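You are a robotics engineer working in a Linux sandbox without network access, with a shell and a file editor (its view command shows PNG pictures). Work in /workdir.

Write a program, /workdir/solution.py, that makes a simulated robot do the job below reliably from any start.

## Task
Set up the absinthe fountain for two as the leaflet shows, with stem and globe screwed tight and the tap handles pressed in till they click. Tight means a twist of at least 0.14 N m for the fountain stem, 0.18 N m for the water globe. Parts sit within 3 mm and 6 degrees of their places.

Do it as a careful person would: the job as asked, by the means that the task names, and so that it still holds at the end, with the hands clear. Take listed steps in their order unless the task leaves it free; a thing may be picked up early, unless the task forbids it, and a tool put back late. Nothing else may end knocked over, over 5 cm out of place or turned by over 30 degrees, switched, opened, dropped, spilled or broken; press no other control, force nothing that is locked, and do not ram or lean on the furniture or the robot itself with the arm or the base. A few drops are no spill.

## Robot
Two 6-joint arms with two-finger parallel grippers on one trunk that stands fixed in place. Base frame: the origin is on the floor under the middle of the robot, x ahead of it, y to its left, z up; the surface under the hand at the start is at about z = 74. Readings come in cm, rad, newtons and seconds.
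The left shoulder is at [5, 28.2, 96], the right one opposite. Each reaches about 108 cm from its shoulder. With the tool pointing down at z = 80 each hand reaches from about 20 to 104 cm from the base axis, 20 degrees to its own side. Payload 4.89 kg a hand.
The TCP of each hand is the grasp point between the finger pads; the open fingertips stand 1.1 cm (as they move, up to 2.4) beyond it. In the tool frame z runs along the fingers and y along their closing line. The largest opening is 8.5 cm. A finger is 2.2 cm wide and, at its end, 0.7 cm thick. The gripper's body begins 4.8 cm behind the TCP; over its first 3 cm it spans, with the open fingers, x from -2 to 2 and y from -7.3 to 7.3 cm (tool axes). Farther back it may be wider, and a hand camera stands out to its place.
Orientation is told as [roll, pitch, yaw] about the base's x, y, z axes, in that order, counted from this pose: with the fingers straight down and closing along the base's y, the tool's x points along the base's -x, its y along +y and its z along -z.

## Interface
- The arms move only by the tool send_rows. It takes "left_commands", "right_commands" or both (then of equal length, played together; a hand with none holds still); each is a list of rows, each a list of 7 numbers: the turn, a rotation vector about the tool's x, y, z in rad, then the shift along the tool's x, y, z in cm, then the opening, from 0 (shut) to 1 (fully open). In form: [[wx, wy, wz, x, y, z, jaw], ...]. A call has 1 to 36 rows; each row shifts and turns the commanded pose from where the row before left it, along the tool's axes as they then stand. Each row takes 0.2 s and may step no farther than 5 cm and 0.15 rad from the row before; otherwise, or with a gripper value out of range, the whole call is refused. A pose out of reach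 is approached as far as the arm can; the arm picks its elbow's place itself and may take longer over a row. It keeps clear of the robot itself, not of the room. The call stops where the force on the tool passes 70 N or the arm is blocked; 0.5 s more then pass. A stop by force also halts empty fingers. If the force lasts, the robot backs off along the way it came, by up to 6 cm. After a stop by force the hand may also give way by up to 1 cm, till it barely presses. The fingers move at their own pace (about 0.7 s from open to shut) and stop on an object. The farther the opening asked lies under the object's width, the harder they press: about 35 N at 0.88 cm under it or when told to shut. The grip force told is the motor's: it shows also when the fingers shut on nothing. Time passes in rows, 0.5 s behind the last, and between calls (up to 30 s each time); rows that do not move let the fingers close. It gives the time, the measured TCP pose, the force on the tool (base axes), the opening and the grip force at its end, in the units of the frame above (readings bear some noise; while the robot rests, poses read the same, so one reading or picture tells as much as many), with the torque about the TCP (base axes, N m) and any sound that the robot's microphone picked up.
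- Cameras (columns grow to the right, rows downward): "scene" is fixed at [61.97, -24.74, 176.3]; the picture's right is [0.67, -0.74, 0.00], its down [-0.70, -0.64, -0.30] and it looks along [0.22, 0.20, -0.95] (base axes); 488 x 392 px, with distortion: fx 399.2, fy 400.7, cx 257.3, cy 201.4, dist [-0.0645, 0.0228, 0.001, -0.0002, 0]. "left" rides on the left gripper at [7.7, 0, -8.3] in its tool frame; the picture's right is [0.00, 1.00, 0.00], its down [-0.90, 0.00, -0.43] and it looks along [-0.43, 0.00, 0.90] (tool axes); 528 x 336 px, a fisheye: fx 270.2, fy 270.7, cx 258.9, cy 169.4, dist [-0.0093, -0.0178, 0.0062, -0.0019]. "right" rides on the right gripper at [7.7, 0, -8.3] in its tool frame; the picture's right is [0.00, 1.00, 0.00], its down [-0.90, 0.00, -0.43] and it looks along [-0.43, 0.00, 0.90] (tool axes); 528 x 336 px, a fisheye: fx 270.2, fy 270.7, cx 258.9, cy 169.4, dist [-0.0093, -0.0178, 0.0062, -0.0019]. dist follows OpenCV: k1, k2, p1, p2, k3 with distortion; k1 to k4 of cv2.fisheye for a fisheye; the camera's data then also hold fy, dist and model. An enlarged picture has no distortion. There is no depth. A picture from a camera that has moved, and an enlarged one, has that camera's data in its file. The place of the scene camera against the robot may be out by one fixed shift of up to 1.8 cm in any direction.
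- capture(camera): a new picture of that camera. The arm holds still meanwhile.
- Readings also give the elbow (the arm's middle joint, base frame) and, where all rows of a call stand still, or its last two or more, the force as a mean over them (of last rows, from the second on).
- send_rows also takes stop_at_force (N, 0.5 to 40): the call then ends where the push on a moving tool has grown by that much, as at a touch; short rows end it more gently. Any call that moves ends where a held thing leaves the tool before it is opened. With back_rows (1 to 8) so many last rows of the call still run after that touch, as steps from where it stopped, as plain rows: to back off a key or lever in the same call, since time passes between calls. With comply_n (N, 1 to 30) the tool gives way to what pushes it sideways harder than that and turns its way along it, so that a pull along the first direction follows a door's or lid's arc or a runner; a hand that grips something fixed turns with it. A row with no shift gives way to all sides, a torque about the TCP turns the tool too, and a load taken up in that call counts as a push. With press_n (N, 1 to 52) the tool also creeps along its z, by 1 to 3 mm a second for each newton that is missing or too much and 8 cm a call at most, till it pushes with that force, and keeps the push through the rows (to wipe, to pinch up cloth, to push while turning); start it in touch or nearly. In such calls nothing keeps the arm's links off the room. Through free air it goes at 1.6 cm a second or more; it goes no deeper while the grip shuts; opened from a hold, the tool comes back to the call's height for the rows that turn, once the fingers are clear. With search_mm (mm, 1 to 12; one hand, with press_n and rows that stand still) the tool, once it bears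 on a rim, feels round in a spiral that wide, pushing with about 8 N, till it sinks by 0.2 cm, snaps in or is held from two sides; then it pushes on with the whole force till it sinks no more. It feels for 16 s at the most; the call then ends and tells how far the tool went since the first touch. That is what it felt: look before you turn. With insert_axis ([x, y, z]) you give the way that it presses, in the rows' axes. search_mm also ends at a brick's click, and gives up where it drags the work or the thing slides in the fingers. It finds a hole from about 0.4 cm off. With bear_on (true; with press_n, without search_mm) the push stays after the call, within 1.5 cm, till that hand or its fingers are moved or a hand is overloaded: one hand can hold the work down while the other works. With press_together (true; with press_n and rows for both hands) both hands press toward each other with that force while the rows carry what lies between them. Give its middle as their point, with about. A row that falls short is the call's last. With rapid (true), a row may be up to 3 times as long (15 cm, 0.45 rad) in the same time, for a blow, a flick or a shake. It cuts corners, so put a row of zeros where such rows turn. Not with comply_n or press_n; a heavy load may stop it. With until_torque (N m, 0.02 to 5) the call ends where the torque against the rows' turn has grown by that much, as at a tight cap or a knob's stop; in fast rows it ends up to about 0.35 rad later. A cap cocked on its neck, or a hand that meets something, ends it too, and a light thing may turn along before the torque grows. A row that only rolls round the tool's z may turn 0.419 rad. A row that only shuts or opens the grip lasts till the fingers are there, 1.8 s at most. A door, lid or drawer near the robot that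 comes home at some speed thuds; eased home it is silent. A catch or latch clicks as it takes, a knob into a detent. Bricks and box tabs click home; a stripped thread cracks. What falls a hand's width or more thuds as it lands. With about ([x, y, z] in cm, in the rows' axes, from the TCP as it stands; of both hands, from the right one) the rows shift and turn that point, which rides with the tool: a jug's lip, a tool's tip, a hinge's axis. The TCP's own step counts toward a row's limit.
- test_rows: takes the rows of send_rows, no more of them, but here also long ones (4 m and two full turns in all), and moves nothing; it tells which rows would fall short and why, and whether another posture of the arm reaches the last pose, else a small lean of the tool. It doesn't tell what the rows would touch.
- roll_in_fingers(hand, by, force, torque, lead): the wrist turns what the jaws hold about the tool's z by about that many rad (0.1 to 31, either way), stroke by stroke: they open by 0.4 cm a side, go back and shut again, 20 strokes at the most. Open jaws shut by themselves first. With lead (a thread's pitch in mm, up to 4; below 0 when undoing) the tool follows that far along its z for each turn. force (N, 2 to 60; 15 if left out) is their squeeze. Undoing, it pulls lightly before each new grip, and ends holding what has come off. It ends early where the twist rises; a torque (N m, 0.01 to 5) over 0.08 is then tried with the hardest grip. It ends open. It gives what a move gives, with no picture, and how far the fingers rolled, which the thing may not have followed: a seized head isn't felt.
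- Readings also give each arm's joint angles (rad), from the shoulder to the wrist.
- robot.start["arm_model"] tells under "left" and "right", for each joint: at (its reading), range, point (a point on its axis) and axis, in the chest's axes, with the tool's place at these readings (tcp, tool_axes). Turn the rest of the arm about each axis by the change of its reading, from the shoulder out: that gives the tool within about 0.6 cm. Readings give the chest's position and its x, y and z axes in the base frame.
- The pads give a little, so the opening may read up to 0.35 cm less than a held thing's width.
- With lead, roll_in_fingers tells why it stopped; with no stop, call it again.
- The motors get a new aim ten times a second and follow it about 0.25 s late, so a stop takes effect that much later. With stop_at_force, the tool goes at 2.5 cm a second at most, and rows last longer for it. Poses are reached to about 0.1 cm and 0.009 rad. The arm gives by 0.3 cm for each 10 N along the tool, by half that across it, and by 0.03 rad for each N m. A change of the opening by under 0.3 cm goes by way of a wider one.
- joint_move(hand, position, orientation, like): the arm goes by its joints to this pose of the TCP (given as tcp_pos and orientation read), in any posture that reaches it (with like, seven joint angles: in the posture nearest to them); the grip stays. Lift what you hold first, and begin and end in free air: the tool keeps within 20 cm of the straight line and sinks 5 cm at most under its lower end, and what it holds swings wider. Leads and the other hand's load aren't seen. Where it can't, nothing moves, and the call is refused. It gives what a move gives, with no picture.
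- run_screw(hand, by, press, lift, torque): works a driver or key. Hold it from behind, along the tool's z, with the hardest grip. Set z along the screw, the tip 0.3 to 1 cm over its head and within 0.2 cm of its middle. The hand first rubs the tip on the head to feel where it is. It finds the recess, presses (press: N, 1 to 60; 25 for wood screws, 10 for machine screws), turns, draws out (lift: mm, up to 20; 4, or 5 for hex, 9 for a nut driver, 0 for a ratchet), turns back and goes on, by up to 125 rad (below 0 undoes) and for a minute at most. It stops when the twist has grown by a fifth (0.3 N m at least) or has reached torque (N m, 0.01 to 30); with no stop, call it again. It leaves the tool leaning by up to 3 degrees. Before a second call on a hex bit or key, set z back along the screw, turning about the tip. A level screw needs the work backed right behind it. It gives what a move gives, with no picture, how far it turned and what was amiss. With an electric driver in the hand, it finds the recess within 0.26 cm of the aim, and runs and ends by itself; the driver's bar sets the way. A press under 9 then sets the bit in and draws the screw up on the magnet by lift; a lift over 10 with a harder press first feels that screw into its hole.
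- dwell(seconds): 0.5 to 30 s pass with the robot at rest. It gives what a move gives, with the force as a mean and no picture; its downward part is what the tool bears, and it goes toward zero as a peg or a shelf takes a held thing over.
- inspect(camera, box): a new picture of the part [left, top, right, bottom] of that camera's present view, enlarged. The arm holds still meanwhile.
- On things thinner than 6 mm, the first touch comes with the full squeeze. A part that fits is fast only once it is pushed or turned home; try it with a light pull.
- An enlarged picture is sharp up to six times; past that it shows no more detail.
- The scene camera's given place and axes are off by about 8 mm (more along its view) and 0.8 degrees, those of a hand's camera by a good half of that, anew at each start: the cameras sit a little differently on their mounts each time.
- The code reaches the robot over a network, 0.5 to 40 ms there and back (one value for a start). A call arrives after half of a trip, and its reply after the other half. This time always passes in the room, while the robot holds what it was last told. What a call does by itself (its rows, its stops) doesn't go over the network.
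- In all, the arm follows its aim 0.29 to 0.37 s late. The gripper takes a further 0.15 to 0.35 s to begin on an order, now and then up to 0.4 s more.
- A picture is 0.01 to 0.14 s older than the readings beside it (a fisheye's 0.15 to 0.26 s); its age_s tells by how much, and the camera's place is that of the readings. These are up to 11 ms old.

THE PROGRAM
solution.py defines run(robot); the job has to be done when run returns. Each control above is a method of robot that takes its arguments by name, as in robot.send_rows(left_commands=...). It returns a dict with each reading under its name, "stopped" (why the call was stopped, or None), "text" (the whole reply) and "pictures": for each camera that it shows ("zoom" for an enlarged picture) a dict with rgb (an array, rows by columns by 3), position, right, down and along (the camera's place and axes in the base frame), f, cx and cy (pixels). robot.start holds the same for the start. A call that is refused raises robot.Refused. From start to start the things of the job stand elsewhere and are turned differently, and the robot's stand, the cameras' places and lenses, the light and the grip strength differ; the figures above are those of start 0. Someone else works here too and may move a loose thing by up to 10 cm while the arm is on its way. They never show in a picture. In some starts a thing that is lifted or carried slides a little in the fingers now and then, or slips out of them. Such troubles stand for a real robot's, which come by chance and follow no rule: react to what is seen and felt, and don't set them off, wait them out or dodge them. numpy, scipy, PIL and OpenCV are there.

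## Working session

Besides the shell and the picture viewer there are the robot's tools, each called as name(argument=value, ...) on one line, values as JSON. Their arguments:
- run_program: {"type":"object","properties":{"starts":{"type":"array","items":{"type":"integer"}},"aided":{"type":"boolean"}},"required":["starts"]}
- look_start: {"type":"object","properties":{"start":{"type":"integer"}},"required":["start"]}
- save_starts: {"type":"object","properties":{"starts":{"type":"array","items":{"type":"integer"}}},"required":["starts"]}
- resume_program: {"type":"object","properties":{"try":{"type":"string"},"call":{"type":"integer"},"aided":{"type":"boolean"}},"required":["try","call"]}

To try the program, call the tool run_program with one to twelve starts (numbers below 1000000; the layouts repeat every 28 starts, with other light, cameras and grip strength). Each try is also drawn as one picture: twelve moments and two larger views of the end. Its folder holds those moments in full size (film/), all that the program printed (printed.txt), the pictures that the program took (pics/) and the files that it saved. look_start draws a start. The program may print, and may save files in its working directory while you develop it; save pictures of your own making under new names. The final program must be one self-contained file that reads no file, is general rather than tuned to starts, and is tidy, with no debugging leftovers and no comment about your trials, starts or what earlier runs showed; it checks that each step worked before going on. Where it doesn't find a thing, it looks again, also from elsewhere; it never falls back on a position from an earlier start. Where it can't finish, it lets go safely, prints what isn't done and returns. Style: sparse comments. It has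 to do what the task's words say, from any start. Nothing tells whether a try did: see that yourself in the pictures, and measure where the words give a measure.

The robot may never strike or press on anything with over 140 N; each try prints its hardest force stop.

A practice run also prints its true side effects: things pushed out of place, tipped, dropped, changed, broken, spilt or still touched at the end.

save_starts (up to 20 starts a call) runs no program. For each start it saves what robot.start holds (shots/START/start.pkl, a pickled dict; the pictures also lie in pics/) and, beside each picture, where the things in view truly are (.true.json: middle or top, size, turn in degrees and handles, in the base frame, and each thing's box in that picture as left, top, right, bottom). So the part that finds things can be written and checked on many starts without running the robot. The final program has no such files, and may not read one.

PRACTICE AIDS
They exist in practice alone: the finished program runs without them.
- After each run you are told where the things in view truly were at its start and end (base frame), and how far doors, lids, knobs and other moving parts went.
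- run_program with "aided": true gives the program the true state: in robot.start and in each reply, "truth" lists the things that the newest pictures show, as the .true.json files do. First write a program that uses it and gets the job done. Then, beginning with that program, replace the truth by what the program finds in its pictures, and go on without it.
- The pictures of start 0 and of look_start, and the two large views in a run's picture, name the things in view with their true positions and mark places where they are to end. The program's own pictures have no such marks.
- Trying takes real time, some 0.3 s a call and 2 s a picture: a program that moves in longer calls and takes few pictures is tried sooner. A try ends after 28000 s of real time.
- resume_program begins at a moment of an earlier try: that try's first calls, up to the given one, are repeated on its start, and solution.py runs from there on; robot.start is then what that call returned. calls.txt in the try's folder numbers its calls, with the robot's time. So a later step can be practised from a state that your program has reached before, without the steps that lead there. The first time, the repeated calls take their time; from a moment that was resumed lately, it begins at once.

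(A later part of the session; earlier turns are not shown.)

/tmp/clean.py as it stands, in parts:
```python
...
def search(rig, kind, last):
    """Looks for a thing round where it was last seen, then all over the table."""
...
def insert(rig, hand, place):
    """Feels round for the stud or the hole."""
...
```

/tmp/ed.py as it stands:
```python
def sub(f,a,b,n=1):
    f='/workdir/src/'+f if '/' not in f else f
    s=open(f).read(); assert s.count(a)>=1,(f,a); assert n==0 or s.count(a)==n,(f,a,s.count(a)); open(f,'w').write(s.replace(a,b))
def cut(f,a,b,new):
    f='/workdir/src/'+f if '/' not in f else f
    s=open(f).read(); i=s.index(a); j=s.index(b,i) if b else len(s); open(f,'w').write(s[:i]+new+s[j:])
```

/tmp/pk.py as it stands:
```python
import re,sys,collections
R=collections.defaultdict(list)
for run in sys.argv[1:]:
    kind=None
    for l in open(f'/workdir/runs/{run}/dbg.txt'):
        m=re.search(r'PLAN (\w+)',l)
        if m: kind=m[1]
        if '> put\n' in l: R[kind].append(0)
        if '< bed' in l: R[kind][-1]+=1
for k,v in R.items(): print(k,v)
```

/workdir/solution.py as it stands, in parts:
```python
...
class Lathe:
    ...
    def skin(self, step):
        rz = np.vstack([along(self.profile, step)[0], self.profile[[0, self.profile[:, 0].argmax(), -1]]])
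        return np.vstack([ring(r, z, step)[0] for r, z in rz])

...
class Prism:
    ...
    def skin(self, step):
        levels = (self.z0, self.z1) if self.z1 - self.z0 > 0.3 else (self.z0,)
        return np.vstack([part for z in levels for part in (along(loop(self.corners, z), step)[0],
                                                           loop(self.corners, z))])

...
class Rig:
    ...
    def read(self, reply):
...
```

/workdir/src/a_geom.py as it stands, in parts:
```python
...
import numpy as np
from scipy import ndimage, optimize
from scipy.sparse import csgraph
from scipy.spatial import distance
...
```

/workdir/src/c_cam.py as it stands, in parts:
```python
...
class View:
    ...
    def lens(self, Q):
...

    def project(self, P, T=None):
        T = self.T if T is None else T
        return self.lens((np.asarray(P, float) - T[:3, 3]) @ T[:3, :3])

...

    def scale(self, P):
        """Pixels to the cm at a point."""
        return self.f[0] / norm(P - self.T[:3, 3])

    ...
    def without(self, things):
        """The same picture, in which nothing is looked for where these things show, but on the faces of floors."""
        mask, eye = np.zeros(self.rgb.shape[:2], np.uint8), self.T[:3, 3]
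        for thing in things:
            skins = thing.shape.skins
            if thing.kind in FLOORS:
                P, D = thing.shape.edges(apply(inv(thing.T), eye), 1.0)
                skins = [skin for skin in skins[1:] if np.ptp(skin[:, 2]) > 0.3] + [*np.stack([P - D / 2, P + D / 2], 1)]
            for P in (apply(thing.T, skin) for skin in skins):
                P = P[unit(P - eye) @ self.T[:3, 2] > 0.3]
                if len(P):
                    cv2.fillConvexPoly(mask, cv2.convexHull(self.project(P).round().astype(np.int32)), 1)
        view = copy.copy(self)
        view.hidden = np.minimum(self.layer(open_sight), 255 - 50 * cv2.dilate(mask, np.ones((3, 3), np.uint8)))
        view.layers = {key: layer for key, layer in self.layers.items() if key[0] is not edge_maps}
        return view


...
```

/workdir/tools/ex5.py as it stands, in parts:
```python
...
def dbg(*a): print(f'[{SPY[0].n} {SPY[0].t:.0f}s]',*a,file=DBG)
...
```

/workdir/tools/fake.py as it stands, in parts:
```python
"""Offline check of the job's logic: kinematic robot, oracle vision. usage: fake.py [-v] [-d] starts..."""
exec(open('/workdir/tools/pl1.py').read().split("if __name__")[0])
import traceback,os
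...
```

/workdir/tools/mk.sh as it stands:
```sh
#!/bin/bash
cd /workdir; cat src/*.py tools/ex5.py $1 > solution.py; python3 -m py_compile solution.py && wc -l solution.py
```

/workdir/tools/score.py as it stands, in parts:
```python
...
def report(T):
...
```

```bash
cd /workdir; export OMP_NUM_THREADS=1; cat > /tmp/e6.py <<'E'
exec(open('/tmp/ed.py').read())
sub('a_geom.py','from scipy import ndimage, optimize\n','')
cut('c_cam.py','    def project(self','    def scale(self','''    def project(self, P):
        return self.lens((np.asarray(P, float) - self.T[:3, 3]) @ self.T[:3, :3])

''')
sub('c_cam.py','''                skins = [skin for skin in skins[1:] if np.ptp(skin[:, 2]) > 0.3] + [*np.stack([P - D / 2, P + D / 2], 1)]
''','''                strokes = np.stack([P - D / 2, P + D / 2], 1)
                skins = [skin for skin in skins[1:] if np.ptp(skin[:, 2]) > 0.3] + list(strokes)
''')
E
python /tmp/e6.py; awk 'length>120{print FILENAME": "FNR": "length}' src/*.py; grep -n "#" src/*.py | grep -v -- "-----" ; timeout 300 python tools/fake.py -d 3 | cut -c1-250; rm -rf /tmp/src_bak_0950; cp -r src /tmp/src_bak_0950; rm -f /tmp/handles.pk; bash tools/mk.sh; wc -l solution.py; df -h /workdir | tail -1
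```

```text
src/e_world.py:7:# The room that a grip needs, and the least that will do where no grip has that.
src/e_world.py:9:# Ways up and back from the ends of a route.
src/h_survey.py:7:# The grid step for a search; the tilts about x and y and heights at which a thing is laid out; those it may fall into.
src/i_plan.py:39:# Further holds for a part that has toppled.
src/i_plan.py:47:# Heights over a part's place: where it starts to enter, and where it is let go.
src/i_plan.py:52:# Tilts and heights at which a toppled part may be let go: it comes to stand from them, or at least onto its side.
src/i_plan.py:55:# The twist that counts as tight, and that aimed at: more on the stem, or it would turn on with the globe.
src/j_hands.py:8:# How steeply the free hand's camera is to look down at a part, where a low view won't do.
src/j_hands.py:11:# How far over its place a part may stop and yet have entered.
src/k_job.py:7:# The globe drags the bar clockwise as it gets tight, so the bar is set ahead by this much.
== 3
  * moved stem [85. 15.] tilt 0
At the stem: the stem is no longer where it was seen
  * slip stem [112.   9.] tilt 90
At the stem: the stem slipped out of the fingers
At the stem: the stem cannot be taken to its place as it was seen
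At the stem: the stem cannot be taken to its place as it was seen
At the stem: the stem cannot be taken to its place as it was seen
At the stem: the stem cannot be taken to its place as it was seen
At the stem: the stem cannot be taken to its place as it was seen
At the stem: the stem cannot be taken to its place as it was seen
At the stem: the stem cannot be taken to its place as it was seen
At the stem: the stem cannot be taken to its place as it was seen
At the stem: the stem cannot be taken to its place as it was seen
At the stem: the stem cannot be taken to its place as it was seen
At the stem: the stem cannot be taken to its place as it was seen
At the stem: the stem cannot be taken to its place as it was seen
Not done: stem, bar, handle, handle, globe, basket, lid, glass, glass, spoon, spoon, sugar, sugar
  ste:L38 ste:R38
  sim 558s calls 146 pics 148 cpu 190s {'plan_move': 174, 'trapped_parts': 158, 'vantage': 8, 'search': 10} OFF ['stem', 'bar', 'handle', 'handle', 'globe', 'basket', 'lid', 'glass', 'glass', 'spoon', 'spoon', 'sugar', 'sugar']
2533 solution.py
2533 solution.py
/dev/vda        252G  9.1G   73G  12% /
```

run_program(starts=[6,8,19,12], aided=true)

```text
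start 6: the program ran to its end; ended at 1543 s after 719 calls; force stops 0; side effects: none; picture: runs/018_start6/film.png
truly, at the start (base frame, cm): fountain base middle [95.1, 4.4, 76.6], turned 76.0 degrees; tap crossbar middle [69.8, 9.5, 75.1], turned -87.0 degrees; ice basket middle [86.9, -18.9, 75.9], turned -167.0 degrees; fountain lid middle [78.5, 10.8, 76.0], turned -27.0 degrees; absinthe glass middle [93.7, -33.9, 79.3], turned -155.0 degrees; slotted spoon middle [69.1, -25.4, 75.3], turned -98.0 degrees; sugar cube middle [84.3, -33.3, 74.8], turned -166.0 degrees; absinthe glass middle [73.2, -10.2, 79.3], turned -172.0 degrees; slotted spoon middle [75.9, -26.3, 75.3], turned -98.0 degrees; sugar cube middle [71.7, -38.0, 74.8], turned -62.0 degrees; fountain stem middle [80.2, 33.8, 84.3], turned -2.0 degrees; tap handle middle [63.9, 17.3, 75.9], turned -51.0 degrees; tap handle middle [65.6, 43.4, 75.9], turned 131.0 degrees; water globe middle [93.0, 41.7, 80.7], turned 178.0 degrees; drying block middle [68.8, 31.0, 75.0], turned -90.0 degrees; spoon rest middle [72.5, -26.1, 74.6], turned -98.0 degrees
truly, at the end (base frame, cm): fountain base middle [95.1, 4.5, 76.6], turned 76.0 degrees; tap crossbar middle [95.1, 4.4, 94.1], turned -106.0 degrees; ice basket middle [95.2, 4.6, 107.7], turned -150.0 degrees; fountain lid middle [95.2, 4.6, 110.9], turned -68.0 degrees; absinthe glass middle [92.7, -4.9, 81.1], turned -149.0 degrees; slotted spoon middle [95.3, -5.6, 86.5], turned -15.0 degrees; sugar cube middle [97.5, 13.9, 87.4], turned 166.0 degrees; absinthe glass middle [97.5, 14.0, 81.1], turned 127.0 degrees; slotted spoon middle [100.2, 13.3, 86.5], turned -14.0 degrees; sugar cube middle [92.8, -4.9, 87.4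], turned -13.0 degrees; fountain stem middle [95.1, 4.5, 87.2], turned 16.0 degrees; tap handle middle [96.8, 10.6, 95.5], turned -106.0 degrees; tap handle middle [93.4, -1.7, 95.5], turned 76.0 degrees; water globe middle [95.1, 4.5, 102.0], turned -177.0 degrees
The fountain is set up.

start 8: the program ran to its end; ended at 1377 s after 653 calls; force stops 0; side effects: none; picture: runs/018_start8/film.png
truly, at the start (base frame, cm): fountain base middle [70.9, -10.1, 76.6], turned -179.0 degrees; tap crossbar middle [82.4, 3.0, 75.1], turned 13.0 degrees; ice basket middle [67.4, 13.0, 75.9], turned -78.0 degrees; fountain lid middle [67.2, 2.2, 76.0], turned -101.0 degrees; absinthe glass middle [34.7, 2.4, 79.3], turned -172.0 degrees; slotted spoon middle [47.0, 8.4, 75.3], turned -174.0 degrees; sugar cube middle [41.1, -11.0, 74.8], turned -42.0 degrees; absinthe glass middle [50.8, -16.3, 79.3], turned -74.0 degrees; slotted spoon middle [47.7, 1.6, 75.3], turned -174.0 degrees; sugar cube middle [58.4, 7.0, 74.8], turned 64.0 degrees; fountain stem middle [97.9, -11.5, 84.3], turned -63.0 degrees; tap handle middle [85.1, 13.5, 75.9], turned 23.0 degrees; tap handle middle [94.3, 12.3, 75.9], turned 58.0 degrees; water globe middle [106.4, -7.7, 80.7], turned 35.0 degrees; leaflet middle [59.6, -36.7, 87.3], turned 178.0 degrees; spoon rest middle [47.1, 5.0, 74.6], turned -174.0 degrees
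truly, at the end (base frame, cm): fountain base middle [70.7, -10.2, 76.6], turned -179.0 degrees; tap crossbar middle [70.7, -10.2, 94.1], turned 2.0 degrees; ice basket middle [70.7, -10.1, 107.7], turned -164.0 degrees; fountain lid middle [70.7, -10.1, 110.9], turned 175.0 degrees; absinthe glass middle [61.1, -10.3, 81.1], turned 61.0 degrees; slotted spoon middle [61.0, -7.6, 86.5], turned 91.0 degrees; sugar cube middle [61.1, -10.3, 87.4], turned -1.0 degrees; absinthe glass middle [80.4, -10.0, 81.1], turned 139.0 degrees; slotted spoon middle [80.3, -7.4, 86.5], turned 91.0 degrees; sugar cube middle [80.4, -10.2, 87.4], turned 91.0 degrees; fountain stem middle [70.7, -10.2, 87.2], turned -18.0 degrees; tap handle middle [64.3, -10.5, 95.5], turned 3.0 degrees; water globe middle [70.7, -10.2, 102.0], turned 82.0 degrees
The fountain is set up.

start 19: the program ran to its end; ended at 1431 s after 693 calls; force stops 0; side effects: none; picture: runs/018_start19/film.png
truly, at the start (base frame, cm): fountain base middle [81.9, -0.1, 76.6], turned -86.0 degrees; tap crossbar middle [63.2, 4.9, 75.1], turned 76.0 degrees; ice basket middle [68.2, -13.1, 75.9], turned 134.0 degrees; fountain lid middle [95.9, -13.6, 76.0], turned 35.0 degrees; absinthe glass middle [82.3, -26.7, 79.3], turned -120.0 degrees; slotted spoon middle [64.1, -27.5, 75.3], turned -81.0 degrees; sugar cube middle [92.4, 5.5, 74.8], turned 6.0 degrees; absinthe glass middle [94.7, -29.0, 79.3], turned -121.0 degrees; slotted spoon middle [70.8, -26.5, 75.3], turned -81.0 degrees; sugar cube middle [81.0, -19.4, 74.8], turned -145.0 degrees; fountain stem middle [75.8, 24.5, 84.3], turned 29.0 degrees; tap handle middle [62.4, 33.5, 75.9], turned -1.0 degrees; tap handle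 middle [71.7, 15.5, 75.9], turned 172.0 degrees; water globe middle [85.8, 33.5, 81.9], turned 88.0 degrees; spoon rest middle [67.5, -27.3, 74.6], turned -81.0 degrees; drying block middle [63.8, 26.0, 75.0], turned -90.0 degrees
truly, at the end (base frame, cm): fountain base middle [81.8, -0.2, 76.6], turned -86.0 degrees; tap crossbar middle [81.9, -0.2, 94.1], turned -86.0 degrees; ice basket middle [81.9, -0.2, 107.7], turned 72.0 degrees; fountain lid middle [81.9, -0.2, 110.9], turned 20.0 degrees; absinthe glass middle [82.5, -9.9, 81.1], turned -53.0 degrees; slotted spoon middle [78.5, 9.4, 86.5], turned -177.0 degrees; sugar cube middle [81.1, 9.4, 87.4], turned 4.0 degrees; absinthe glass middle [81.1, 9.6, 81.1], turned -142.0 degrees; slotted spoon middle [79.9, -9.9, 86.5], turned -176.0 degrees; sugar cube middle [82.5, -9.7, 87.4], turned -84.0 degrees; fountain stem middle [81.8, -0.2, 87.2], turned 47.0 degrees; tap handle middle [81.4, 6.2, 95.5], turned -88.0 degrees; tap handle middle [82.4, -6.6, 95.5], turned -87.0 degrees; water globe middle [81.8, -0.2, 102.0], turned 112.0 degrees; back bar lamp switch rocker middle [67.0, 58.5, 119.3], turned to 7.0 degrees (shut -7.0, open 7.0)
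truly, parts that move: back bar lamp switch rocker turns from -7 (shut) to 7 (open) degrees: 7 at the start, 7 to 7 on the way, 7 at the end
The fountain is set up.

start 12: the program ran to its end; ended at 1429 s after 668 calls; force stops 0; side effects: none; picture: runs/018_start12/film.png
truly, at the start (base frame, cm): fountain base middle [83.6, 0.3, 76.6], turned -90.0 degrees; tap crossbar middle [62.2, 13.1, 75.1], turned 95.0 degrees; ice basket middle [76.3, -23.0, 75.9], turned -74.0 degrees; fountain lid middle [71.1, 2.1, 76.0], turned 11.0 degrees; absinthe glass middle [91.4, -27.2, 79.3], turned -168.0 degrees; slotted spoon middle [62.1, -23.3, 75.3], turned -88.0 degrees; sugar cube middle [94.6, -17.7, 74.8], turned 164.0 degrees; absinthe glass middle [95.5, -7.7, 79.3], turned -105.0 degrees; slotted spoon middle [68.9, -23.1, 75.3], turned -88.0 degrees; sugar cube middle [73.8, -16.8, 74.8], turned 111.0 degrees; fountain stem middle [79.9, 31.6, 84.3], turned -2.0 degrees; tap handle middle [74.5, 12.5, 75.9], turned -113.0 degrees; tap handle middle [69.4, 29.1, 75.9], turned -16.0 degrees; water globe middle [92.2, 39.2, 80.7], turned -57.0 degrees; drying block middle [63.8, 31.0, 75.0], turned -90.0 degrees; spoon rest middle [65.5, -23.5, 74.6], turned -88.0 degrees
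truly, at the end (base frame, cm): fountain base middle [83.6, 0.2, 76.6], turned -90.0 degrees; tap crossbar middle [83.6, 0.3, 94.1], turned 89.0 degrees; ice basket middle [83.5, 0.1, 107.7], turned -66.0 degrees; fountain lid middle [83.5, 0.1, 110.9], turned -2.0 degrees; absinthe glass middle [83.6, -9.4, 81.1], turned -142.0 degrees; slotted spoon middle [80.9, -9.4, 86.5], turned -180.0 degrees; sugar cube middle [83.6, -9.4, 87.4], turned -178.0 degrees; absinthe glass middle [83.6, 9.9, 81.1], turned 153.0 degrees; slotted spoon middle [81.0, 9.9, 86.5], turned 180.0 degrees; sugar cube middle [83.6, 10.0, 87.4], turned -3.0 degrees; fountain stem middle [83.6, 0.2, 87.2], turned 38.0 degrees; tap handle middle [83.7, 6.7, 95.5], turned 90.0 degrees; tap handle middle [83.5, -6.1, 95.5], turned -90.0 degrees; water globe middle [83.6, 0.2, 102.0], turned -21.0 degrees
The fountain is set up.
```

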